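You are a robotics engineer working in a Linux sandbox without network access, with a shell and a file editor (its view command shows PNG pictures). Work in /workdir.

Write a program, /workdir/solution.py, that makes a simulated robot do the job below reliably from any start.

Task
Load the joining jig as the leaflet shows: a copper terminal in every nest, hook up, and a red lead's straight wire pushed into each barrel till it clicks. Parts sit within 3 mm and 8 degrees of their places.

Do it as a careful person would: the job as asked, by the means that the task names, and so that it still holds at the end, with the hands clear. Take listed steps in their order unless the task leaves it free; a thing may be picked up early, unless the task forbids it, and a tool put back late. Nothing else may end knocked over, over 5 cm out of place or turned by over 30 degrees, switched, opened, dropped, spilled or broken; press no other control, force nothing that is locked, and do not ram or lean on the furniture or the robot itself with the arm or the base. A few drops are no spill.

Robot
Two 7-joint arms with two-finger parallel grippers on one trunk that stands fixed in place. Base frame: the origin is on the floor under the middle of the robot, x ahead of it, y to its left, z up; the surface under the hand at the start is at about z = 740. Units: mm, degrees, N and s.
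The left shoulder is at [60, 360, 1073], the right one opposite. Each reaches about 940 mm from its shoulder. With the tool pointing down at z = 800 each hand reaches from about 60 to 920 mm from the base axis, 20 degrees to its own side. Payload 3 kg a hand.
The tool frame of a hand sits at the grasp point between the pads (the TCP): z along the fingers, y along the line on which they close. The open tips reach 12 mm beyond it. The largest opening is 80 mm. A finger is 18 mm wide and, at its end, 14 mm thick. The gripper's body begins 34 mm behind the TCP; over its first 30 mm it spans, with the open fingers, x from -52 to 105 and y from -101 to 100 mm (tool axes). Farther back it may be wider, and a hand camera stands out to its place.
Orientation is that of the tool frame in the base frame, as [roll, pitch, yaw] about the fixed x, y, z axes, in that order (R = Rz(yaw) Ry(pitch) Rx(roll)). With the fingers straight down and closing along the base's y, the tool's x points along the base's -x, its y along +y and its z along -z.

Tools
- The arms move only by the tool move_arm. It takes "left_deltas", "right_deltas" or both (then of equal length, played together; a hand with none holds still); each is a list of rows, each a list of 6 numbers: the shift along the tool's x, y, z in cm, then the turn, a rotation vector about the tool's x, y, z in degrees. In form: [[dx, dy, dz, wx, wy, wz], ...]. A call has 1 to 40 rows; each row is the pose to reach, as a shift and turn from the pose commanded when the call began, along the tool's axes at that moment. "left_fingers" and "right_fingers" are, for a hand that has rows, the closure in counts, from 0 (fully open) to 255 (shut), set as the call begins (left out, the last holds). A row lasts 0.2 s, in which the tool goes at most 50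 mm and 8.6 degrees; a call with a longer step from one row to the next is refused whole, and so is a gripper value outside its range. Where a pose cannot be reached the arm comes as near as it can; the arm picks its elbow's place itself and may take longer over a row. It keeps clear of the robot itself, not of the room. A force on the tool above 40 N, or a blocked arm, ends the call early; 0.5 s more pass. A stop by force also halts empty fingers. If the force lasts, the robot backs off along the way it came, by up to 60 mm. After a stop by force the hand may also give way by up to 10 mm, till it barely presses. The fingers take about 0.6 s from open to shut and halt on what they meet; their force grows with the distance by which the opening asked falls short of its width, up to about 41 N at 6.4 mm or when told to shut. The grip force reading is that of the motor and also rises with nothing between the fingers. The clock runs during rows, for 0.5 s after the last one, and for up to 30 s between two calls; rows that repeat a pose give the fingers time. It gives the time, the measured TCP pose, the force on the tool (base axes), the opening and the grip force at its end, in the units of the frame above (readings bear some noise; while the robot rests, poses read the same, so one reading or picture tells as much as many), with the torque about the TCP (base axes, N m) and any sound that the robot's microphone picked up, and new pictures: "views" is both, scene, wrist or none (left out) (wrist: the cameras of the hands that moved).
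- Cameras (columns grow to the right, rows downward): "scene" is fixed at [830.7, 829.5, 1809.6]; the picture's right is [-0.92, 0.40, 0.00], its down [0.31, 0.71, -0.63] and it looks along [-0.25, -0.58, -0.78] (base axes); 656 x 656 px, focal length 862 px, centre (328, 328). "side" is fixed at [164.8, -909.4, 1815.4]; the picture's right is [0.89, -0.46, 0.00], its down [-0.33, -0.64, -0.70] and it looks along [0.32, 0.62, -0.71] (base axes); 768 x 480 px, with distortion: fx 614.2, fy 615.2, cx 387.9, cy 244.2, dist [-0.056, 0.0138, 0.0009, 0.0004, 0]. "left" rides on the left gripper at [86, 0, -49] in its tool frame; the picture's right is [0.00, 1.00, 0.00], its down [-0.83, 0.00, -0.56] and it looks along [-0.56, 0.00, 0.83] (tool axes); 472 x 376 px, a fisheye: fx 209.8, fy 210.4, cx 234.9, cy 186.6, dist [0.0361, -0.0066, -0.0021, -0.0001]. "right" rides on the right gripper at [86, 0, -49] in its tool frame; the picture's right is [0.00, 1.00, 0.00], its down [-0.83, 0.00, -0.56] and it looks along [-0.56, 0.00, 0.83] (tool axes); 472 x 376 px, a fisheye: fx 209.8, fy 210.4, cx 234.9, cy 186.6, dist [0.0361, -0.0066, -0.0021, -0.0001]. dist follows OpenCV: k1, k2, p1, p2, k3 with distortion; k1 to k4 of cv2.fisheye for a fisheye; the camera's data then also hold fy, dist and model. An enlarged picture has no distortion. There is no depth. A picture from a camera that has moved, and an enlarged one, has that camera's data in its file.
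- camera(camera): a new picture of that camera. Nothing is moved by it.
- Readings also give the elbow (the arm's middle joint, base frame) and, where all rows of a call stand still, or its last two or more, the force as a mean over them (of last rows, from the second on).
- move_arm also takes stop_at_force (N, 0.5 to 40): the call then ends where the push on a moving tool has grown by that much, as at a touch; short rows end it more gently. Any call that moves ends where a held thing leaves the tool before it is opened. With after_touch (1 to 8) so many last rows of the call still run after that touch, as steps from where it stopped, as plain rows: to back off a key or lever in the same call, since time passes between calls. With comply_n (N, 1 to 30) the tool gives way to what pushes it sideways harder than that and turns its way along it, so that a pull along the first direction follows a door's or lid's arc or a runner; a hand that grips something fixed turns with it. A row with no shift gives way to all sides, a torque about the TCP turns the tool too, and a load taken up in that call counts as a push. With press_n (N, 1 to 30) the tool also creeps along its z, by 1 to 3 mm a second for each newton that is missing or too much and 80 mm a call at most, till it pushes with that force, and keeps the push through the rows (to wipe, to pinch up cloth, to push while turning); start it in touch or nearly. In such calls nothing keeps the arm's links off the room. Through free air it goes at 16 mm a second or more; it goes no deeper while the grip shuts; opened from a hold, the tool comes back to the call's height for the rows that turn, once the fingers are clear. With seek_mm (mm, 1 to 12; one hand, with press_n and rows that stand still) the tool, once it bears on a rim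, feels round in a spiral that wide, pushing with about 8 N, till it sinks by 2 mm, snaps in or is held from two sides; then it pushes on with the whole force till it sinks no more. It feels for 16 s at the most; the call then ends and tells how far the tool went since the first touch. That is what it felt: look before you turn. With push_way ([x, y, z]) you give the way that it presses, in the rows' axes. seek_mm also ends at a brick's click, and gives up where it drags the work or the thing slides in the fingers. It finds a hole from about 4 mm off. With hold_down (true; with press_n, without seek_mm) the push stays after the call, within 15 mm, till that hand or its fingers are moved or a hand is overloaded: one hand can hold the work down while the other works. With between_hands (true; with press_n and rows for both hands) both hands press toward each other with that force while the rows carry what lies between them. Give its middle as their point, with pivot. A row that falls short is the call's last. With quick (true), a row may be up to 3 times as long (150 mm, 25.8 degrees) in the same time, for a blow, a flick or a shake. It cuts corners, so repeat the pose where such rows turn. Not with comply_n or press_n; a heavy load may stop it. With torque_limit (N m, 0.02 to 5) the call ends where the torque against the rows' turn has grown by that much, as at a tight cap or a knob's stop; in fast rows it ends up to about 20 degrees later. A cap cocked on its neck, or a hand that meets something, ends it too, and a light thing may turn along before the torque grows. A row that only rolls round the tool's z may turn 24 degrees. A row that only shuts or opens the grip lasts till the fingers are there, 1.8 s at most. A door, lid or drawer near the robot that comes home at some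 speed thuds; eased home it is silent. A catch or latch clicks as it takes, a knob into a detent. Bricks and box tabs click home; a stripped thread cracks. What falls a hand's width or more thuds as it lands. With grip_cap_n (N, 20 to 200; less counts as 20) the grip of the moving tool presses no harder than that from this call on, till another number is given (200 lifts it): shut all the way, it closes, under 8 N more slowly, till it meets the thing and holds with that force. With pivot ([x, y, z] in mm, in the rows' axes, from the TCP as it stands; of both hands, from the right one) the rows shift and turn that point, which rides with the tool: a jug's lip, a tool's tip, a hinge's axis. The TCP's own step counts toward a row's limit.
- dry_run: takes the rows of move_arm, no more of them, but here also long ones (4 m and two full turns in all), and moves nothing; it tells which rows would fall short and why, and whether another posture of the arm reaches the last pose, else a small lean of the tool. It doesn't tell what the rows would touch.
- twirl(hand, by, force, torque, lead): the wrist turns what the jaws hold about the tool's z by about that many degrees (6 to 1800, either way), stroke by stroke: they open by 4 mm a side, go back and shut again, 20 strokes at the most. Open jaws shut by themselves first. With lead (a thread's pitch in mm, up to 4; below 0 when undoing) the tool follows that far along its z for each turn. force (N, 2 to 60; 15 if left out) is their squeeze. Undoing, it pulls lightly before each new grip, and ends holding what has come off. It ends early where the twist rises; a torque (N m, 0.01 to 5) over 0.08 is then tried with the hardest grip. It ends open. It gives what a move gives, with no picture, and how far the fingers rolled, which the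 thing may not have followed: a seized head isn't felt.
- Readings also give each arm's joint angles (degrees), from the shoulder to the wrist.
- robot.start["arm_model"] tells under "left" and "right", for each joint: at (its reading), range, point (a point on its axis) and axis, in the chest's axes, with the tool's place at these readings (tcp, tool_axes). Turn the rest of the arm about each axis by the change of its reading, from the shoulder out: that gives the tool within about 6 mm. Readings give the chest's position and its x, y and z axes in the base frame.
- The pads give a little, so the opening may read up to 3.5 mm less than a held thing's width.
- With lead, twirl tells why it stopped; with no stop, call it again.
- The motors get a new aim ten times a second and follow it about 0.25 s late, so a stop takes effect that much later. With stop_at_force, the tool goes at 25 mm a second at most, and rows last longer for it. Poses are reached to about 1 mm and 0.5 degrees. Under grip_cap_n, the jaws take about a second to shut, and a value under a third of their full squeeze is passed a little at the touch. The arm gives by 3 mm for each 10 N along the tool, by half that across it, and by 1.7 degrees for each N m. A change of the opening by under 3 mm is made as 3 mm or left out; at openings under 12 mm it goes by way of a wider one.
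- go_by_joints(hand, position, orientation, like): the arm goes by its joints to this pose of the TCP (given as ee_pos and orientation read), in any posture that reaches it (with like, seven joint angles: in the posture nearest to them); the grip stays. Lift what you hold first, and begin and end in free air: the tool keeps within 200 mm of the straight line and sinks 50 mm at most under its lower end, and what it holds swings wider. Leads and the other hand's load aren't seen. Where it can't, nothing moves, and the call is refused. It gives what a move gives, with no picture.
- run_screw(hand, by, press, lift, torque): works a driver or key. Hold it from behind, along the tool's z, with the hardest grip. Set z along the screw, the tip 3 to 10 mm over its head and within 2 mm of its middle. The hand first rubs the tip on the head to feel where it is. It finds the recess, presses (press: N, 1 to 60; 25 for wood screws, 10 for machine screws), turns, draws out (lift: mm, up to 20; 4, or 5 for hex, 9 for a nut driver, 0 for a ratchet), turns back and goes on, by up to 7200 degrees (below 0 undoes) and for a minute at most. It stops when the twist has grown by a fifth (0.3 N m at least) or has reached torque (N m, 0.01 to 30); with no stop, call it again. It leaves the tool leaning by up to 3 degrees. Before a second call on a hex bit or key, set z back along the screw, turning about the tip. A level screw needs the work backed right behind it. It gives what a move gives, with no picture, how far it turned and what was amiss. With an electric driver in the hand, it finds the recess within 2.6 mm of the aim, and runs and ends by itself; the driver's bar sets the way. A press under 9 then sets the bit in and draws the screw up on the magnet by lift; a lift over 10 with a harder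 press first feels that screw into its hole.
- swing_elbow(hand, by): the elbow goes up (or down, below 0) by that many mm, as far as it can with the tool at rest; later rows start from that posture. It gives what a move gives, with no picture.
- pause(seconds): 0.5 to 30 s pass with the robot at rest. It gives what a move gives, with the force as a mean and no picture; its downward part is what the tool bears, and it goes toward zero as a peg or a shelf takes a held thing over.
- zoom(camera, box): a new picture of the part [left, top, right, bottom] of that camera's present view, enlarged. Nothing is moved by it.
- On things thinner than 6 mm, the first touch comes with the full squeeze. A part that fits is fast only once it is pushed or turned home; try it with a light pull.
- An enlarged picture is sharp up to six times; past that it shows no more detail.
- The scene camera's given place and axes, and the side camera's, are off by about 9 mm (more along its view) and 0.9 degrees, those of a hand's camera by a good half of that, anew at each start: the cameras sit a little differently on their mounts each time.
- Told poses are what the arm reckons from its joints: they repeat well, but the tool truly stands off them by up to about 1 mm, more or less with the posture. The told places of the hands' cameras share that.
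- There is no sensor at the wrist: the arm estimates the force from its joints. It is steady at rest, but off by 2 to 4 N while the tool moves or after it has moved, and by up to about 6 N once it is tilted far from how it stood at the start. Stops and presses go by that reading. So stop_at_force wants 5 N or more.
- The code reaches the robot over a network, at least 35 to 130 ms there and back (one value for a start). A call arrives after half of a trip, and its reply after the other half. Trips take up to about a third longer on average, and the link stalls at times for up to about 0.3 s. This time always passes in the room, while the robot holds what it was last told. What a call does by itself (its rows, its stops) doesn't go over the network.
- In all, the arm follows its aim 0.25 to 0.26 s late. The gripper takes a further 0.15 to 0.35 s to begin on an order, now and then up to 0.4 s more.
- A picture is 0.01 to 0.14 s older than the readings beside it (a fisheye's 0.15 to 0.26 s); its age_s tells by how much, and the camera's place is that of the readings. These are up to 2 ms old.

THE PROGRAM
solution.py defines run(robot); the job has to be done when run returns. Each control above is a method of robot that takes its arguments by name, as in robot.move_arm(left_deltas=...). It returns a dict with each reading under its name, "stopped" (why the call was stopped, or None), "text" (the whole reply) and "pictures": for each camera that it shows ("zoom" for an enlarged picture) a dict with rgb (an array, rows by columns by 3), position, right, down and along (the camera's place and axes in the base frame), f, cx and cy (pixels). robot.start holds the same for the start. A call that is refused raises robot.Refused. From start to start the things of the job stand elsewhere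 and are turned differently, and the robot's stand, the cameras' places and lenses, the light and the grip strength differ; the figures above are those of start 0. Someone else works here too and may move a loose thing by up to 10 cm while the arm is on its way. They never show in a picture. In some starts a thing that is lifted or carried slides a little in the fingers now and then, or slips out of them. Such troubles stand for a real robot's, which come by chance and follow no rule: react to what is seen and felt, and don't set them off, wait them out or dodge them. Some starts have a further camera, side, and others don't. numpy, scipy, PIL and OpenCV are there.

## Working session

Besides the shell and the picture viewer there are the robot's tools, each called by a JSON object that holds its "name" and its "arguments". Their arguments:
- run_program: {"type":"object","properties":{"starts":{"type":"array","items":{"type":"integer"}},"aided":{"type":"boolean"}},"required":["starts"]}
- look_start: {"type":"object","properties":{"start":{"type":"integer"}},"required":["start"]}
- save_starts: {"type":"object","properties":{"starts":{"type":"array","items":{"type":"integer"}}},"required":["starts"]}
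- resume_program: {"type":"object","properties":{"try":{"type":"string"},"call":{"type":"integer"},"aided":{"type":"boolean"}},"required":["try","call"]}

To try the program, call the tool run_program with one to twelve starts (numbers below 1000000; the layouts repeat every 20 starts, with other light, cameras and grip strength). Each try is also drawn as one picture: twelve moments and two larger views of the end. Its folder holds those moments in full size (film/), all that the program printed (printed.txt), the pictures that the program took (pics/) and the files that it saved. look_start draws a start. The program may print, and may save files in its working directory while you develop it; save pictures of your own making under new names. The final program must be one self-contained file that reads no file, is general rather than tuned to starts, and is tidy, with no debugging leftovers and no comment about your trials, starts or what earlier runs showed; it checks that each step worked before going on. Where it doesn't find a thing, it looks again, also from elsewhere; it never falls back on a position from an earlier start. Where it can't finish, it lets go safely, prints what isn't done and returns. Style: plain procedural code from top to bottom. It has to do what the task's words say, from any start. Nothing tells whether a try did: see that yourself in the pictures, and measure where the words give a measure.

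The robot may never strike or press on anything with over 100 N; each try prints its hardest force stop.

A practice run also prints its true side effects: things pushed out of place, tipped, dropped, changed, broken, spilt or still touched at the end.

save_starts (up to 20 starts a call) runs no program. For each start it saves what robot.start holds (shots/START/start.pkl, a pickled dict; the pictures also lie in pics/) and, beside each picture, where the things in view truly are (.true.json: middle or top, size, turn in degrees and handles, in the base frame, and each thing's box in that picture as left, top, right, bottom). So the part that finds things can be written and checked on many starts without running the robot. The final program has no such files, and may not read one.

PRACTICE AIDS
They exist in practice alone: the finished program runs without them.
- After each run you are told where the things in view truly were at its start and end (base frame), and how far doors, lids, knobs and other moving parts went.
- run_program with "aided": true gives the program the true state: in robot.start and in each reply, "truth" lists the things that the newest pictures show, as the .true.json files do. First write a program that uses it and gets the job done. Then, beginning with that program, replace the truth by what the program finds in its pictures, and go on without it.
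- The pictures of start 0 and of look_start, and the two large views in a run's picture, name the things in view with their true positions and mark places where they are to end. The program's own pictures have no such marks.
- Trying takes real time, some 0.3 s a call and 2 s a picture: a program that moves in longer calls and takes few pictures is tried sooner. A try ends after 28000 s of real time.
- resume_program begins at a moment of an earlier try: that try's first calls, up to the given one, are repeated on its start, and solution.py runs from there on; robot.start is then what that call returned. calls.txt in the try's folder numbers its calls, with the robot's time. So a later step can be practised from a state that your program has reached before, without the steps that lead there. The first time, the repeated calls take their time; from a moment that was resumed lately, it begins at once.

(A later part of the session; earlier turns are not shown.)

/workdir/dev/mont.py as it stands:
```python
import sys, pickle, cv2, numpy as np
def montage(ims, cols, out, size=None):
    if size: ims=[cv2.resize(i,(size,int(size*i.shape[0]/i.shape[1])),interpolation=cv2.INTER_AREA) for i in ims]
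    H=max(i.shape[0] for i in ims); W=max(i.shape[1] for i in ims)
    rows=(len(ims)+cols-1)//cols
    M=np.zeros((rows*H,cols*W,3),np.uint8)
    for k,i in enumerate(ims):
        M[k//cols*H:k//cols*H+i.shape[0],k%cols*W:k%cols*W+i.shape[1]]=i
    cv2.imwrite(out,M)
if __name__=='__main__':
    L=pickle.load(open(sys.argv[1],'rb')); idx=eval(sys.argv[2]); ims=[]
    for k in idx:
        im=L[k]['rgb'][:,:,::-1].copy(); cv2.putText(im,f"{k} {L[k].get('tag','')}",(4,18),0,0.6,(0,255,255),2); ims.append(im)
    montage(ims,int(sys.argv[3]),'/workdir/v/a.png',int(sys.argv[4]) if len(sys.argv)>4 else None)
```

```bash
cd /workdir && python3 dev/off.py 22_100 "[82,84,88,95,96,110]" 3 420 1 && cp v/a.png v/b.png; python3 dev/off.py 22_106 "[73,74,75]" 3 420 1; grep -n -A22 "picture 81$" runs/022_start100/log.txt | cut -c1-190 | head -30; grep "terminal 5\|wall at" runs/022_start100/log.txt | cut -c1-120
```

```text
500:  #301 picture 81
501-sight_part lead [-0.16 -0.11  0.09  1.91 -0.17  2.05] roll 2.0 0.91 0.96
502-  #302 t=431 r n=2 to [ 689.3 -210.4  773.2   -5.4   -0.     0. ] err [ 0.3  0.3  0.2  0.  -0.  -0.2] F [-2.2, 0.4, -0.6] w 24.7 0.1 J [ 15  42  -1 103   1  34  18]  
503-  #303 t=432 r n=4 to [ 689.3 -210.4  756.2   -5.4   -0.     0. ] err [-0.5 -0.1 -0.4  0.  -0.  -0.2] F [-2.5, -1.3, -0.9] w 24.7 0.0 J [ 14  44  -1 102   1  33  18] {'stop_at_force': 9}
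504-  #304 t=433 r n=1 to [ 689.3 -210.4  756.2   -5.4   -0.     0. ] err [-0.6 -0.1 -0.4  0.  -0.  -0.2] F [-2.5, -1.3, -0.8] w 11.8 43.0 J [ 14  44  -1 102   1  33  18] {'right_fingers': 2
505-  #305 t=437 r n=14 to [542.8 -59.3 782.7   0.1   0.4  -0.2] err [-1.3 -0.3 -0.7 -0.1  0.1 -0. ] F [-1.6, 0.5, -0.6] w 11.7 42.7 J [ 30  32   2 122  -2  27  33]  
506-  #306 picture 82
507-held lead [ 0.4   0.09  0.76  0.12  0.65 -0.13] 0.89
508-held tight lead [-0.    0.07  1.    0.02  0.01 -0.07] 0.89
509-local_jig 5 [ 0.3  -0.1   0.13  0.05  0.01  0.04] 0.94
510-  #307 t=438 r n=2 to [542.5 -59.5 773.    0.1   0.4  -0.1] err [-0.3  0.5 -0.  -0.1  0.1 -0.1] F [-1.6, 0.0, -1.0] w 11.7 43.5 J [ 30  33   1 121  -2  26  33]  
511-  #308 t=440 r n=5 to [542.5 -59.5 763.    0.1   0.4  -0.1] err [-0.   0.4  2.8 -0.1  0.1 -0.1] F [-1.8, -1.3, -0.1] w 11.7 43.1 J [ 30  34   1 121  -2  26  33] {'stop_at_force': 8} STOP
512-bed_down 0.76
513-  #309 t=442 r n=8 to [556.5 -59.4 765.5   0.1   0.4  -0.1] err [-0.2  0.1  0.5 -0.1  0.1 -0.1] F [-1.2, -0.3, 0.0] w 11.7 42.8 J [ 30  36   1 118  -2  27  32] {'stop_at_force': 14} 
514-  #310 t=444 r n=4 to [560.5 -59.4 765.5   0.1   0.4  -0.1] err [-2.2  0.2  0.6 -0.1  0.4 -0.2] F [-7.0, -1.3, 2.0] w 11.7 43.1 J [ 30  36   1 118  -2  27  32]  
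515-push 0.0 -2.19 5.8 False
516-  #311 t=445 r n=3 to [562.  -59.4 765.5   0.1   0.4  -0.1] err [-3.6  0.2  0.6 -0.1  0.5 -0.2] F [-9.5, -1.4, 2.8] w 11.7 42.4 J [ 30  36   2 118  -1  28  32]  
517-push 1.5 -2.09 8.3 False
518-  #312 t=446 r n=3 to [563.5 -59.4 765.5   0.1   0.4  -0.1] err [-5.   0.2  0.5  0.   0.7 -0.2] F [-15.2, -1.8, 6.5] w 11.7 43.0 J [ 29  36   2 117  -1  28  32]  
519-push 3.0 -1.99 14.0 False
520-  #313 t=447 r n=3 to [565.  -59.4 765.5   0.1   0.4  -0.1] err [-6.5  0.4  0.6 -0.1  0.9 -0.3] F [-18.9, -3.6, 7.9] w 11.7 42.8 J [ 29  36   2 117  -1  28  32]  
521-push 4.5 -1.99 17.7 False
522-  #314 t=448 r n=3 to [566.5 -59.4 765.5   0.1   0.4  -0.1] err [-7.9  0.5  0.7  0.   1.1 -0.3] F [-23.8, -3.4, 9.4] w 11.7 43.1 J [ 29  36   2 117  -1  28  32]  
wall at 1.22 drop 1.2
wall at 1.8 drop 0.5
wall at 1.52 drop 0.3
wall at 1.31 drop 1.2
wall at 1.94 drop 0.0
PLAN terminal 5 left [539. 303. 745. -22.  -0.   0.] direct {'point': (9.6, 0, 4.5), 'turn': 0, 'pitch': 0, 'roll': 0, '
wall at 1.44 drop 0.8
sits terminal 5 [-1.61  0.32  0.17 -1.99 -1.81 -3.74] 0.51 0.74
wall at 1.01 drop 0.2
wall at 1.46 drop 1.4
wall at 1.67 drop 0.6
sits terminal 5 [ 0.27  0.86 -0.03 -4.28  3.42 -3.84] 0.48 0.74
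PLAN terminal 5 right [597. -59. 760.   0.  22.   0.] relay {'point': (10.1, 0, 2), 'turn': 0, 'pitch': 0, 'roll': 0, 'o
TROUBLE load terminal 5 the fingers did not close on a terminal (call 545)
PLAN terminal 5 right [597. -59. 760.   0.  22.   0.] relay {'point': (10.1, 0, 2), 'turn': 0, 'pitch': -17, 'roll': 0, 
TROUBLE load terminal 5 the fingers did not close on a terminal (call 562)
PLAN terminal 5 right [597. -59. 760.   0.  22.   0.] relay {'point': (10.1, 0, 2), 'turn': 180, 'pitch': 0, 'roll': 0, 
TROUBLE load terminal 5 the fingers did not close on a terminal (call 580)
PLAN terminal 5 right [598. -58. 760.  -0.  22.   0.] relay {'point': (10.1, 0, 2), 'turn': 0, 'pitch': 24, 'roll': 0, '
TROUBLE load terminal 5 the fingers did not close on a terminal (call 597)
```

View /workdir/v/b.png

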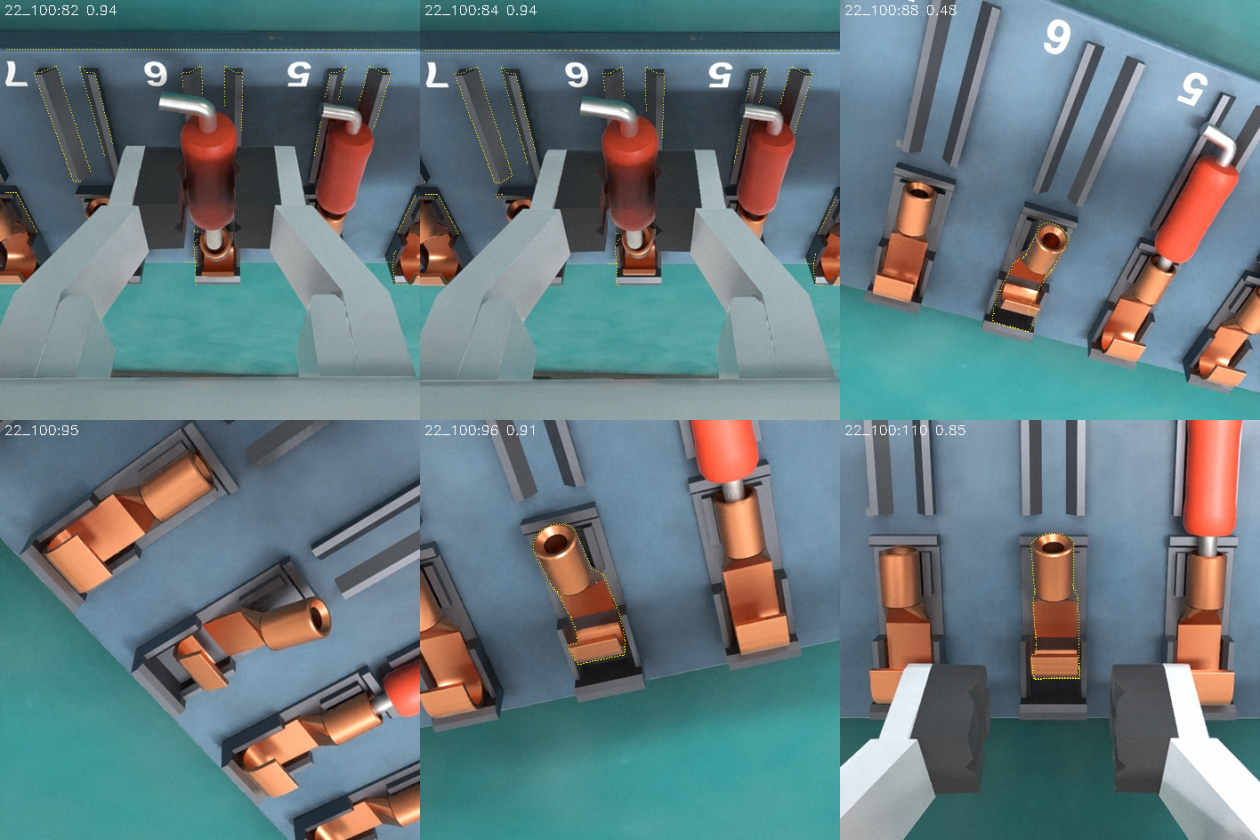

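View /workdir/v/a.png

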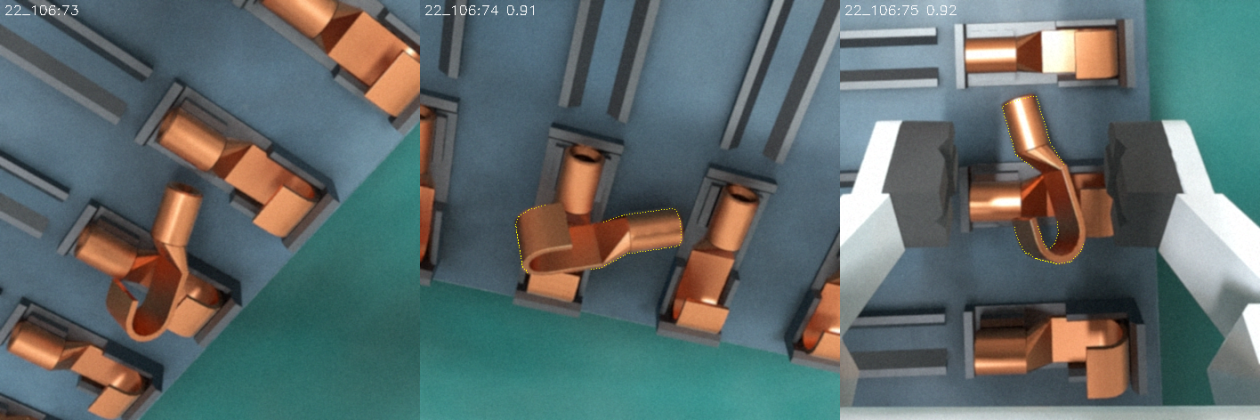

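```bash
cd /workdir && wc -l src/* && cat src/10_shapes.py src/20_motion.py
```

```text
  214 src/10_shapes.py
  210 src/20_motion.py
  224 src/30_vision.py
  196 src/40_setup.py
  269 src/50_parts.py
  197 src/60_plan.py
  369 src/70_job.py
   37 src/dev.py
 1716 total
"""Load the joining jig: a copper terminal in every nest and a red lead clicked into each barrel.

Lengths are in mm, angles in degrees, forces in N, and poses are 4 x 4 matrices in the base frame.
A hand's frame sits at its TCP with x ahead (away from its camera) and z up the fingers.
The jig's frame sits in the middle of its plate's top, with x from the rails to the nests.
A part's frame lies on its long axis, with x as it will point in the jig.
A shape is a list of convex pieces, each given by its corners.
"""
import math
from itertools import combinations, product
from types import SimpleNamespace

import cv2
import numpy as np
from numpy.linalg import inv, norm
from scipy.optimize import least_squares
from scipy.spatial.transform import Rotation


class Trouble(Exception):
    """A step did not work out and the situation has to be looked at again."""


# ---------------------------------------------------------------- poses

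def pose(x=0.0, y=0.0, z=0.0, yaw=0.0, pitch=0.0, roll=0.0):
    cy, sy, cp, sp, cr, sr = (f(math.radians(a)) for a in (yaw, pitch, roll) for f in (math.cos, math.sin))
    return np.array([[cy * cp, cy * sp * sr - sy * cr, cy * sp * cr + sy * sr, x],
                     [sy * cp, sy * sp * sr + cy * cr, sy * sp * cr - cy * sr, y],
                     [-sp, cp * sr, cp * cr, z],
                     [0.0, 0.0, 0.0, 1.0]])


def numbers(T):
    """The x, y, z, yaw, pitch and roll of a pose."""
    angles = (math.atan2(T[1, 0], T[0, 0]), math.atan2(-T[2, 0], math.hypot(T[2, 1], T[2, 2])),
              math.atan2(T[2, 1], T[2, 2]))
    return np.array([*T[:3, 3], *map(math.degrees, angles)])


def apply(T, points):
    return np.asarray(points, float) @ T[:3, :3].T + T[:3, 3]


def raised(T, height):
    return pose(z=height) @ T


def along(T, way, distance):
    return pose(*(distance * way)) @ T


def levelled(T):
    return pose(*numbers(T)[:4])


def with_roll(T, roll):
    return pose(*numbers(T)[:5], roll)


def difference(A, B):
    """The distance and the angle between two poses."""
    cosine = (np.trace(A[:3, :3].T @ B[:3, :3]) - 1) / 2
    return norm(A[:3, 3] - B[:3, 3]), math.degrees(math.acos(np.clip(cosine, -1, 1)))


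def is_near(A, B, distance, angle):
    return bool(np.less(difference(A, B), (distance, angle)).all())


def wrapped(angle, middle=0.0):
    return (angle - middle + 180) % 360 - 180 + middle


# ---------------------------------------------------------------- shapes

def block(xs, ys, zs):
    return np.array(list(product(xs, ys, zs)), float)


def prism_x(xs, section):
    return np.array([(x, y, z) for x in xs for y, z in section], float)


def prism_y(ys, section):
    return np.array([(x, y, z) for y in ys for x, z in section], float)


def turned(profile, sides=20):
    """A body of revolution about x, from (x, radius) pairs."""
    around = (np.arange(sides) + 0.5) * 2 * np.pi / sides
    return np.array([(x, r * math.cos(a), r * math.sin(a)) for x, r in profile for a in around])


def terminal_shape():
    barrel = turned([(-20.4, 4.7), (-20.1, 5.0), (-6.8, 5.0)])
    neck = np.vstack([turned([(-6.8, 4.9)], 8), block([0.6], (-6, 6), (-5, -3.5))])
    plates = [block((0.6, 13.4), (-6, 6), (-5, -3.5)), block((8.4, 13.4), (-6, 6), (7.5, 9))]
    arc = np.radians(np.linspace(-90, 90, 7))
    hook = [prism_y((-6, 6), [(13.4 + r * math.cos(a), 2 + r * math.sin(a)) for r in (7, 5.5) for a in arc[k:k + 2]])
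            for k in range(6)]
    return [barrel, neck] + plates + hook


def sleeve_shape():
    end = [(16.14, 5.43), (14.24, 6.4), (11.58, 6.43), (6.84, 6.13)]
    return [turned(end), turned([(-x, r) for x, r in end]), turned([(-6.84, 6.13), (6.84, 6.13)])]


def wire_shape(radius):
    """The straight wire ahead of the sleeve and the bent tail behind it."""
    bend = pose(-20.16, -2.85)
    rings = [turned([(-16.1, radius)], 12)]
    rings += [apply(bend @ pose(yaw=angle) @ pose(-run, 2.85), turned([(0, radius)], 12))
              for angle, run in ((0, 0), (26, 0), (52, 0), (78, 0), (78, 7.64))]
    straight = turned([(16.1, radius), (32.14, radius), (33.34, 0.64)], 12)
    return [straight] + [np.vstack(rings[k:k + 2]) for k in range(5)]


def station_shape():
    """The faces of a station's lip, floor, walls and rails that look upward or inward.

    The outer upright faces are left out, as they take on the colour of the plate.
    """
    pieces = [prism_y((-9, 9), [(1.5, 3.68), (3.74, 3.68), (4.59, 1.47)]),
              block((4.59, 29.93), (-8.96, 8.96), [1.47]), block((29.93, 46.28), (-6.41, 6.41), [1.47]),
              prism_y((-9, 9), [(46.28, 6.53), (46.28, 10), (47.8, 11.6), (49.98, 11.6)])]
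    for s in (1, -1):
        pieces += [prism_x((-51.08, -4.05), [(s * 3.19, 0), (s * 6.17, 3.01)]),
                   prism_x((-51.08, -4.05), [(s * 6.17, 3.01), (s * 8.24, 3.01)]),
                   prism_x((5.9, 17.97), [(s * 2.6, 1.47), (s * 4.88, 3.83), (s * 6.93, 3.83)]),
                   prism_x((29.93, 46.28), [(s * 6.41, 1.47), (s * 7.57, 6.53), (s * 9.06, 6.53)])]
    return pieces


def hand_shape(opening):
    """The two fingers and the body of a gripper."""
    section = [(0, -TIP), (14, -TIP), (26, 15), (26, 34), (0, 34)]
    fingers = [prism_x((-9, 9), [(s * (opening / 2 + y), z) for y, z in section]) for s in (1, -1)]
    return fingers + [block((-27, 27), (-101, 101), (34, 60))]


def housing_shape():
    """The gripper's body, its camera and the wrist, each a little oversize."""
    return [prism_y((-104, 104), [(-21, 31), (21, 31), (35, 100), (-35, 100)]), block((26, 55), (-20, 20), (42, 90)),
            prism_y((-17, 17), [(-87.5, 43), (-110, 68), (-87, 85), (-68, 61)]),
            block((-25, 25), (-104, 104), (100, 160)), block((-50, 50), (-50, 50), (100, 270))]


def easel_shape():
    """The foot and the leaning board of the leaflet's stand, in strips."""
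    strips = [(y, y + EASEL_HALF_WIDTH / 2) for y in np.arange(-2, 2) * EASEL_HALF_WIDTH / 2]
    levels = np.linspace(0, EASEL_HEIGHT, 5)
    sections = [[(z / EASEL_SLOPE + x, z + lift) for z in levels[k:k + 2] for x, lift in ((0, 4.5), (2.6, 3))]
                for k in range(4)]
    sections += [list(product((x, x + 95), (0, 3))) for x in (0, 95)]
    return [prism_y(strip, section) for strip, section in product(strips, sections)]


def wireframe(shape, spacing):
    """Points on the lines between the corners of each piece."""
    lines = [line for piece in shape for line in combinations(piece, 2)]
    return np.vstack([np.linspace(a, b, int(norm(b - a) / spacing) + 2) for a, b in lines])


def grid(xs, ys, zs, spacing):
    """Points on the faces of a box."""
    axes = [np.linspace(a, b, int((b - a) / spacing) + 2) for a, b in (xs, ys, zs)]
    points = np.array(list(product(*axes)))
    return points[((points == points[0]) | (points == points[-1])).any(axis=1)]


TIP = 12.4
TABLE_HEIGHT = 740.0
PLATE_HALF = (56.6, 201.4)
PLATE_THICKNESS = 10.0
STATIONS = [160.0 - 40.0 * k for k in range(9)]
EASEL_HALF_WIDTH, EASEL_HEIGHT, EASEL_SLOPE = 210.0, 257.0, 1.73

PLATE = [block((-PLATE_HALF[0], PLATE_HALF[0]), (y, y + PLATE_HALF[1] / 5), [0])
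         for y in np.arange(-5, 5) * PLATE_HALF[1] / 5]
FITTINGS = [piece + (0, y, 0) for y in STATIONS for piece in station_shape()]
EASEL = easel_shape()

FINGER_POINTS = np.vstack([grid((-9, 9), (0, 14.5), (-TIP, 0), 4), grid((-9, 9), (0, 20), (0, 10), 6),
                           grid((-10, 10), (0, 27), (10, 34), 8)])
BODY_POINTS = wireframe(housing_shape(), 8)

# For each kind of part: its coloured body, its bare wires, its seat in a station, and the (pitch, roll)
# in which it can lie on a flat top.
TERMINAL = SimpleNamespace(name='terminal', body=terminal_shape(), wires=[], seat=pose(25.4, 0, 6.47),
                           rests=[(0, 0), (-2.7, 90), (-2.7, -90), (-7.9, 180)])
LEAD = SimpleNamespace(name='lead', body=sleeve_shape(), wires=wire_shape(1.95), seat=pose(-16.15, 0, 6.45),
                       rests=[(0, 0)])
KINDS = (TERMINAL, LEAD)
SEAT_TOLERANCE = (2.4, 7.5)

# The shiny wire mirrors the ground with its lower side, so only a band along its top shows.
WIRE_GLINT = [piece + (0, 0, 0.65) for piece in wire_shape(1.55)]
GLINT_ROLL = 2.0


def corners(kind, T):
    return apply(T, np.vstack(kind.body + kind.wires))


def resting(kind, T, floor):
    """The pose moved up or down till the part's lowest corner is at the height of the floor."""
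    return raised(T, floor - corners(kind, T)[:, 2].min())


def seat(jig, kind, station):
    return jig @ pose(y=STATIONS[station]) @ kind.seat


# ---------------------------------------------------------------- room and reach

HANDS = ('left', 'right')
SIDE = {'left': 1, 'right': -1}
OTHER = {'left': 'right', 'right': 'left'}
TOOL = np.diag([-1.0, 1.0, -1.0, 1.0])
MAP_CORNER, MAP_SIZE = np.array([150.0, -850.0]), (1100, 1700)
UPPER_ARM, FOREARM, FOREARM_KINK, WRIST_OFFSET, FLANGE = 326.6, 392.8, 12.1, 88.0, 207.0
NEAREST = 300.0
PART_HEIGHT = 15.0


def paint(heights, points, margin=0):
    """Raise the height map to the top of these points, over their footprint."""
    cells = np.round(points[:, :2] - MAP_CORNER).astype(np.int32)
    low = np.maximum(cells.min(axis=0) - margin, 0)
    high = np.maximum(cells.max(axis=0) + margin + 1, 0)
    window = heights[low[0]:high[0], low[1]:high[1]]
    if window.size:
        footprint = np.zeros(window.shape, np.uint8)
        hull = cv2.convexHull((cells - low)[:, ::-1].copy())
        cv2.fillConvexPoly(footprint, hull, 1)
        footprint = cv2.dilate(footprint, np.ones((2 * margin + 1, 2 * margin + 1), np.uint8))
        window[footprint > 0] = np.maximum(window[footprint > 0], points[:, 2].max())


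def fixed_heights(S):
    """The height map of the table, the jig's plate and the easel, with a margin round the easel."""
    heights = np.full(MAP_SIZE, S.table, np.float32)
    if S.jig is not None:
        paint(heights, apply(S.jig, np.vstack(PLATE)), 1)
    if S.easel is not None:
        x, y = np.ogrid[:MAP_SIZE[0], :MAP_SIZE[1]]
        x, y = x + MAP_CORNER[0], y + MAP_CORNER[1]
        ahead, aside = (row[0] * x + row[1] * y + row[3] for row in inv(S.easel)[:2])
        slope = np.clip((ahead + 4) * EASEL_SLOPE, 0, EASEL_HEIGHT + 10)
        heights = np.maximum(heights, S.table + slope * (abs(aside) < EASEL_HALF_WIDTH + 2)).astype(np.float32)
    return heights


def seated_parts(S):
    return [(kind, seat(S.jig, kind, station)) for kind in KINDS for station in S.loaded[kind.name]]


def height_map(S, without=None, fittings=True):
    heights = S.heights.copy()
    if fittings and S.jig is not None:
        for piece in FITTINGS:
            paint(heights, apply(S.jig, piece))
    for kind, T in seated_parts(S) + [(part.kind, part.pose) for part in S.loose if part is not without]:
        for piece in [np.vstack(kind.body)] + kind.wires:
            paint(heights, apply(T, piece), 2)
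    return heights


def hand_points(opening):
    finger = FINGER_POINTS + (0, opening / 2, 0)
    return np.vstack([finger, finger * (1, -1, 1), BODY_POINTS])


def clearance(heights, points, T):
    """How far the points, carried by the pose, are above what is under them."""
    world = apply(T, points)
    cells = np.clip(np.round(world[:, :2] - MAP_CORNER).astype(int), 0, np.array(MAP_SIZE) - 1)
    return (world[:, 2] - heights[cells[:, 0], cells[:, 1]]).min()


def arm_numbers(S, hand, T):
    """The numbers of a hand's pose, with its yaw on the branch that the wrist can turn to, and the wrist's turn."""
    values = numbers(T)
    ray = T[:3, 3] - S.shoulder[hand]
    middle = math.degrees(math.atan2(ray[1], ray[0])) - 45 * SIDE[hand]
    values[3] = wrapped(values[3], middle)
    return values, values[3] - middle


def spare_reach(S, hand, T):
    """How far this pose is from the end of the arm's reach, and from a straight wrist, which may flip over."""
    ray = T[:3, 3] + FLANGE * T[:3, 2] - S.shoulder[hand]
    above = ray @ T[:3, 2]
    out = math.sqrt(max(ray @ ray - above ** 2, 0)) - WRIST_OFFSET
    if abs(arm_numbers(S, hand, T)[1]) > 150 or T[0, 3] < NEAREST or out < 210:
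        return -100.0
    if any(is_near(T, goal, 20, 15) for goal in S.unreached[hand]):
        return -100.0
    stretch = math.hypot(out, above)
    cosine = (FOREARM ** 2 + stretch ** 2 - UPPER_ARM ** 2) / (2 * FOREARM * stretch)
    bend = math.degrees(math.atan2(out, -above) - math.acos(min(cosine, 1))) - FOREARM_KINK
    return min(UPPER_ARM + FOREARM - 7.4 - stretch, 3 * (bend + 3))


# ---------------------------------------------------------------- moving

def told(S, hand):
    roll, pitch, yaw = S.reply[hand + '_orientation']
    return pose(*S.reply[hand + '_ee_pos'], yaw, pitch, roll) @ TOOL


def width(S, hand):
    return S.reply[hand + '_width']


def force(S, hand):
    return np.array(S.reply[hand + '_ft_force'], float)


def waypoints(S, hand, start, goal, step):
    a, b = arm_numbers(S, hand, start)[0], arm_numbers(S, hand, goal)[0]
    count = math.ceil(max(norm(b[:3] - a[:3]) / step, norm(b[3:] - a[3:]) / 7, 1))
    return [pose(*(a + (b - a) * k / count)) for k in range(1, count + 1)]


def move(S, hand, goals, step=45.0, opening=None, **options):
    """Lead the hand straight from goal to goal, with a short rest at each. False if it was stopped short."""
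    path = []
    for goal in goals:
        path += waypoints(S, hand, path[-1] if path else S.aim[hand], goal, step) + [goal]
    path = path or [S.aim[hand]]
    if opening is not None:
        options[hand + '_fingers'] = int(np.clip(round(255 * (1 - opening / 80)), 0, 255))
    for first in range(0, len(path), 24):
        batch = path[first:first + 24]
        shifts = [TOOL @ inv(S.aim[hand]) @ T @ TOOL for T in batch]
        rows = [[*map(float, D[:3, 3] / 10), *map(float, Rotation.from_matrix(D[:3, :3]).as_rotvec(degrees=True))]
                for D in shifts]
        S.reply = S.robot.move_arm(**{hand + '_deltas': rows}, **options)
        S.clicked = S.clicked or any(word in str(S.reply.get('heard', '')) for word in ('snap', 'click'))
        stopped = S.reply['stopped'] or 'out of reach' in S.reply['text']
        S.aim[hand] = told(S, hand) if stopped else batch[-1]
        dev_move(S, hand, batch, options)  #DEV
        if S.held and width(S, hand) < S.held.width - 4:
            S.held, S.last_seen = None, told(S, hand)[:3, 3]
            raise Trouble('the part slipped out of the fingers')
        if stopped:
            return False
    return True


def trim(S, hand, share):
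    """Take a share of the hand's distance from its aim as a lasting offset; the rest comes and goes with friction."""
    S.aim[hand] = pose(*(share * (told(S, hand) - S.aim[hand])[:3, 3])) @ S.aim[hand]


def lower(S, hand, goal, limit, step=3.0):
    """Lower the hand gently to the goal, or till it meets something. Gives the height left above the goal."""
    if not move(S, hand, [goal], step=step, stop_at_force=limit):
        S.aim[hand] = raised(goal, told(S, hand)[2, 3] - goal[2, 3])
    return told(S, hand)[2, 3] - goal[2, 3]


def route(S, hand, start, goal, heights, points):
    """Up, across and down from start to goal, as low as clears everything on the way."""
    level = max(T[2, 3] + 9 - clearance(heights, points, T) for T in [start] + waypoints(S, hand, start, goal, 10))
    rise, fall = level - start[2, 3], level - goal[2, 3]
    return [raised(start, rise)] * int(rise > 0) + [raised(goal, fall)] * int(fall > 0) + [goal]


def fly(S, hand, stops, opening=None):
    """Move through free air by way of the stops. False if the arm does not get to the last one."""
    heights = np.maximum(height_map(S), S.table + PART_HEIGHT)
    points = hand_points(max(width(S, hand), opening or 0))
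    if S.held:
        points = np.vstack([points, corners(S.held.kind, S.held.pose)])
    goals = [S.aim[hand]]
    for stop in stops:
        goals += route(S, hand, goals[-1], stop, heights, points)
    if not move(S, hand, goals[1:], opening=opening):
        if norm(force(S, hand)) > 15:
            raise Trouble(f'the {hand} hand met something on its way')
        return False
    if not is_near(told(S, hand), stops[-1], 2.0, 1.0):
        S.aim[hand] = told(S, hand)
        move(S, hand, stops[-1:])
    trim(S, hand, 0.2)
    return is_near(told(S, hand), stops[-1], 3.0, 2.0)


def park(S, hand):
    """Take the hand to its own side and, if the arm has wound itself up, give it its first posture again."""
    place = pose(380, 480 * SIDE[hand], S.table + 260)
    if not fly(S, hand, [place]) or is_wound_up(S, hand):
        fly(S, hand, [raised(S.aim[hand], max(place[2, 3] - S.aim[hand][2, 3], 0))])
        x, y, z, yaw, pitch, roll = map(float, numbers(place @ TOOL))
        try:
            S.reply = S.robot.go_by_joints(hand=hand, position=[x, y, z], orientation=[roll, pitch, yaw],
                                           like=S.robot.start[hand + '_joint angles'])
            S.aim[hand] = told(S, hand)
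            dev_move(S, hand, [place], {'by_joints': 1})  #DEV
        except S.robot.Refused as refusal:
            raise Trouble(f'the {hand} arm could not be parked ({refusal})')
    S.working = None


def is_wound_up(S, hand):
    return max(abs(S.reply[hand + '_joint angles'][k]) for k in (0, 2, 4)) > 125


def travel(S, hand, goal, opening=None, via=()):
    """Bring the hand to a pose in free air, once the other hand is out of the way."""
    if S.working == OTHER[hand]:
        park(S, OTHER[hand])
    for afresh in (False, True):
        if afresh:
            park(S, hand)
        S.working = hand
        if fly(S, hand, [*via, goal], opening):
            return
    S.unreached[hand].append(goal)
    raise Trouble(f'the {hand} arm did not reach its goal')
```

```bash
cd /workdir && cat src/60_plan.py
```

```text
# ---------------------------------------------------------------- planning grasps and moves

# A hold is the point of a part that comes between the pads, how far the fingertips reach past it,
# and how high their lowest corner stays above the part's underside.
SEATING_HOLD = {'terminal': ((9.6, 0, 4.5), 2.5, 6.3), 'lead': ((0, 0, 0), 2.5, 3.9)}
CROSS_HOLDS = {'terminal': [((10.1, 0, 2), 3, 2.3), ((-12, 0, 0), 2.3, 2.3)],
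               'lead': [((0, 0, 0), 3, 2.3), ((-8, 0, 0), 3, 2.3)]}
END_HOLD = {'terminal': ((0, 0, 1), 3.5, 2.3), 'lead': ((3.8, 0, 0), 3.5, 2.3)}
LENGTH = {'terminal': 40.8, 'lead': 59.5}
ROLL_TOLERANCE = 5.5
HOVER = 30.0


def grasp_of(kind, hold, turn=0, pitch=0, roll=0, gap=6.0):
    """A way of taking a part: the hand turned from its heading, leaning, and open by a gap on each side."""
    endwise = abs(turn) == 90
    askew = 0 if endwise else abs(wrapped(2 * turn)) / 2
    span = LENGTH[kind.name] if endwise else 12.5 / math.cos(math.radians(askew)) + 18 * math.tan(math.radians(askew))
    effort = (0.4 * askew + (0.15 + 0.01 * askew) * abs(pitch) + 0.6 * abs(roll) + (6 - gap)
              + 3 * (abs(turn) > 90) + 14 * endwise)
    return SimpleNamespace(point=hold[0], depth=hold[1], low=hold[2], turn=turn, pitch=pitch, roll=roll,
                           endwise=endwise, opening=span + 2 * gap, effort=effort)


def seating_grasps(kind):
    return [grasp_of(kind, SEATING_HOLD[kind.name], 0, pitch, 0, gap) for pitch, gap in product((0, -10), (6, 3))]


def relay_grasps(kind):
    ways = list(product(CROSS_HOLDS[kind.name], (0, 180, 18, -18, 162, -162, 35, -35, 145, -145)))
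    ways += product([END_HOLD[kind.name]], (90, -90))
    pitches = (0, -10, -17, -24, -32, 12, 24, 36, 45)
    return [grasp_of(kind, hold, turn, pitch, roll, gap)
            for (hold, turn), pitch, roll, gap in product(ways, pitches, (0, 7, -7), (6, 3))]


def grasp_pose(kind, T, grasp):
    """The pose of the hand for this grasp of a part that lies at T."""
    hand = pose(*apply(T, grasp.point), numbers(T)[3] + grasp.turn, grasp.pitch, grasp.roll)
    # Leaning fingers take the part with the lower corner of their pads.
    to_corner = np.interp(grasp.pitch, (-45, -25, -10, 10, 25, 45), (6.5, 4.5, 0, 0, -4.5, -6.5))
    hand = hand @ pose(to_corner, 0, TIP - grasp.depth)
    tips = apply(hand, block((-9, 9), (-grasp.opening / 2 - 14, grasp.opening / 2 + 14), [-TIP]))
    underside = apply(T, np.vstack(kind.body))[:, 2].min()
    return raised(hand, max(underside + grasp.low - tips[:, 2].min(), 0))


def in_hand(T, grasp, hand):
    """The part's pose in the hand once the pads have swung it square and centred it."""
    x, y, z, yaw, pitch, roll = numbers(T @ pose(*grasp.point))
    across = math.degrees(math.atan2(hand[1, 1], hand[0, 1]))
    held = inv(hand) @ pose(x, y, z, across + 90 * round((yaw - across) / 90), pitch, roll)
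    held[1, 3] = 0
    return held @ inv(pose(*grasp.point))


def bites(kind, grasp, held):
    """Whether the pads reach far enough past the hold to keep the part, and meet nothing else of it first."""
    ends = np.add(grasp.point, block(np.array([-0.5, 0.5]) * LENGTH[kind.name] * grasp.endwise, [0], [0]))
    x, y, z = corners(kind, held).T
    jutting = (abs(x) < 11) & (abs(y) > 8) & (z > -TIP - 1.5)
    return apply(held, ends)[:, 2].min() > -TIP + 0.7 and (grasp.endwise or not jutting.any())


def is_free(S, hand, T, opening, heights, spare=3.0):
    return (min(spare_reach(S, hand, T), spare_reach(S, hand, raised(T, HOVER))) > spare
            and clearance(heights, hand_points(opening), T) > 0.4)


def take_pose(S, hand, part, grasp, heights):
    """Where the hand can take the part with this grasp, a little higher if the jig is in the way; or None."""
    lowest = grasp_pose(part.kind, part.pose, grasp)
    for lift in (0, 1, 2, 3, 4) if on_jig(S, part.kind, part.pose) else (0,):
        T = raised(lowest, lift)
        if is_free(S, hand, T, grasp.opening, heights) and bites(part.kind, grasp, in_hand(part.pose, grasp, T)):
            return T
    return None


def roll_of(kind, T):
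    """The roll that has to be undone; a lead's tail can only come round over the top."""
    return wrapped(numbers(T)[5], -90 if kind is LEAD else 0)


def is_ready(S, part):
    """Whether the part lies on the table as it has to lie in the jig."""
    return (part.gauged or part.relays > 2) and is_upright(S, part, ROLL_TOLERANCE)


def misses(S, T, angle=181):
    """How many grasps near this pose have come to nothing."""
    return sum(is_near(T, other, 30, angle) for other in S.missed)


def bad_record(S, part, T):
    return 8 * part.relays + 6 * misses(S, T) + 12 * misses(S, T, 15)


def can_seat(S, hand, kind, station, held, heights):
    T = seat(S.jig_for[hand], kind, station) @ inv(held)
    return is_free(S, hand, T, 21, heights) and is_free(S, hand, T @ pose(-19 * (kind is LEAD)), 13, heights)


def fingers_fit(kind, held):
    """Whether the fingertips stay over a station's walls or rails, and short of its end, with the part so held."""
    x, _, z = apply(kind.seat @ inv(held), block((-9, 9), (-8.5, 8.5), (-TIP, 4 - TIP))).T
    wall, end = (6.5, 46.2) if kind is TERMINAL else (3.0, 0.0)
    return z.min() > wall - 1.8 and x.max() < end


def seating_hands(S, kind, station):
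    """The hands that can put a part of this kind into the station."""
    heights, lying = height_map(S, fittings=False), pose()
    grips = [in_hand(lying, grasp, grasp_pose(kind, lying, grasp)) for grasp in seating_grasps(kind)]
    return [hand for hand in HANDS if any(can_seat(S, hand, kind, station, held, heights) for held in grips)]


def plan_seating(S, kind, station, hands):
    """The best way of taking a part straight to the station, or None."""
    options = []
    for part in [part for part in S.loose if part.kind is kind and is_ready(S, part)]:
        heights = height_map(S, part)
        bare = height_map(S, part, fittings=False)
        for hand, grasp in product(hands, seating_grasps(kind)):
            T = take_pose(S, hand, part, grasp, heights)
            if (T is not None and misses(S, T, 15) < 3
                    and can_seat(S, hand, kind, station, in_hand(part.pose, grasp, T), bare)):
                # Parts that only this hand can reach go first.
                cost = (grasp.effort + bad_record(S, part, T) + 2 * (hand != S.working)
                        - 0.01 * norm(part.pose[:3, 3] - S.shoulder[OTHER[hand]]))
                options.append((cost, SimpleNamespace(hand=hand, part=part, grasp=grasp, station=station)))
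    return min(options, key=lambda option: option[0])[1] if options else None


def levelling(kind, held):
    """The pitch and roll at which the hand sets its part down most nearly upright, and the roll that is left."""
    yaw, pitch, roll = *numbers(held)[3:5], roll_of(kind, held)
    cos, sin = math.cos(math.radians(yaw)), math.sin(math.radians(yaw))
    lean = np.clip(-sin * roll - cos * pitch, -30, 40)
    tilt = np.clip(sin * pitch - cos * roll, -7, 7) * (abs(sin) > 0.7 or abs(roll) < 25)
    return lean, tilt, roll + cos * tilt + sin * lean


def find_spot(S, hand, held, receivers, y, heights):
    """The pose of the hand that sets its part down on the clear table before the jig, near y; or None."""
    spots = sorted(product((-125, -165, -205), range(-280, 281, 20)), key=lambda spot: abs(spot[1] - y) - spot[0])
    taken = [part.pose[:3, 3] for part in S.loose if part is not held.source] + S.unknown
    kind, next_grasp = held.kind, seating_grasps(held.kind)[0]
    fingertips = block((-9, 9), (-held.opening / 2 - 14, held.opening / 2 + 14), [-TIP])
    for heading in (0, 30, -30, 60, -60, 100, -100):
        T = pose(0, 0, 0, 0, *levelling(kind, held.pose)[:2])
        T = pose(yaw=numbers(S.jig)[3] + heading - numbers(T @ held.pose)[3]) @ T
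        height = S.table + max(-corners(kind, T @ held.pose)[:, 2].min(), 1.0 - apply(T, fingertips)[:, 2].min())
        for spot in spots:
            place = apply(S.jig, (*spot, 0))
            goal = pose(*(place - (T @ held.pose)[:3, 3])[:2], height) @ T
            next_pose = grasp_pose(kind, resting(kind, levelled(goal @ held.pose), S.table), next_grasp)
            if (all(norm((other - place)[:2]) > 70 for other in taken)
                    and is_free(S, hand, goal, held.opening, heights, 15)
                    and any(is_free(S, other, next_pose, 25, heights, 15) for other in receivers)):
                return goal
    return None


def holding(part, grasp, hand):
    """What the hand holds once it has shut at this pose."""
    return SimpleNamespace(kind=part.kind, source=part, pose=in_hand(part.pose, grasp, hand), opening=grasp.opening)


def plan_relay(S, parts, receivers, y):
    """The best way of bringing one of the parts to a clear spot, upright or more nearly so; or None."""
    options = []
    for part in parts:
        for grasp in relay_grasps(part.kind):
            T = pose(*part.pose[:3, 3], numbers(part.pose)[3] + grasp.turn, grasp.pitch, grasp.roll)
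            _, tilt, left = levelling(part.kind, in_hand(part.pose, grasp, T))
            cost = grasp.effort + bad_record(S, part, T) + (25 + 0.6 * abs(left)) * (abs(left) > 3) + 0.2 * abs(tilt)
            options += [(cost + 2 * (hand != S.working), hand, part, grasp) for hand in HANDS]
    maps = {id(part): height_map(S, part) for part in parts}
    for _, hand, part, grasp in sorted(options, key=lambda option: option[0]):
        T = take_pose(S, hand, part, grasp, maps[id(part)])
        if T is not None and find_spot(S, hand, holding(part, grasp, T), receivers, y, maps[id(part)]) is not None:
            return SimpleNamespace(hand=hand, part=part, grasp=grasp, station=None, receivers=receivers, y=y)
    return None


def plan_step(S, kind, station):
    """What to do next for the station: clear the jig, seat a part, or bring one within reach."""
    strays = [part for part in S.loose if on_jig(S, part.kind, part.pose) and misses(S, part.pose) < 6]
    plan = strays and plan_relay(S, strays, HANDS, apply(inv(S.jig), strays[0].pose[:3, 3])[1])
    if plan:
        return plan
    hands = seating_hands(S, kind, station)
    parts = [part for part in S.loose if part.kind is kind]
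    return hands and (plan_seating(S, kind, station, hands) or plan_relay(S, parts, hands, STATIONS[station]))
```

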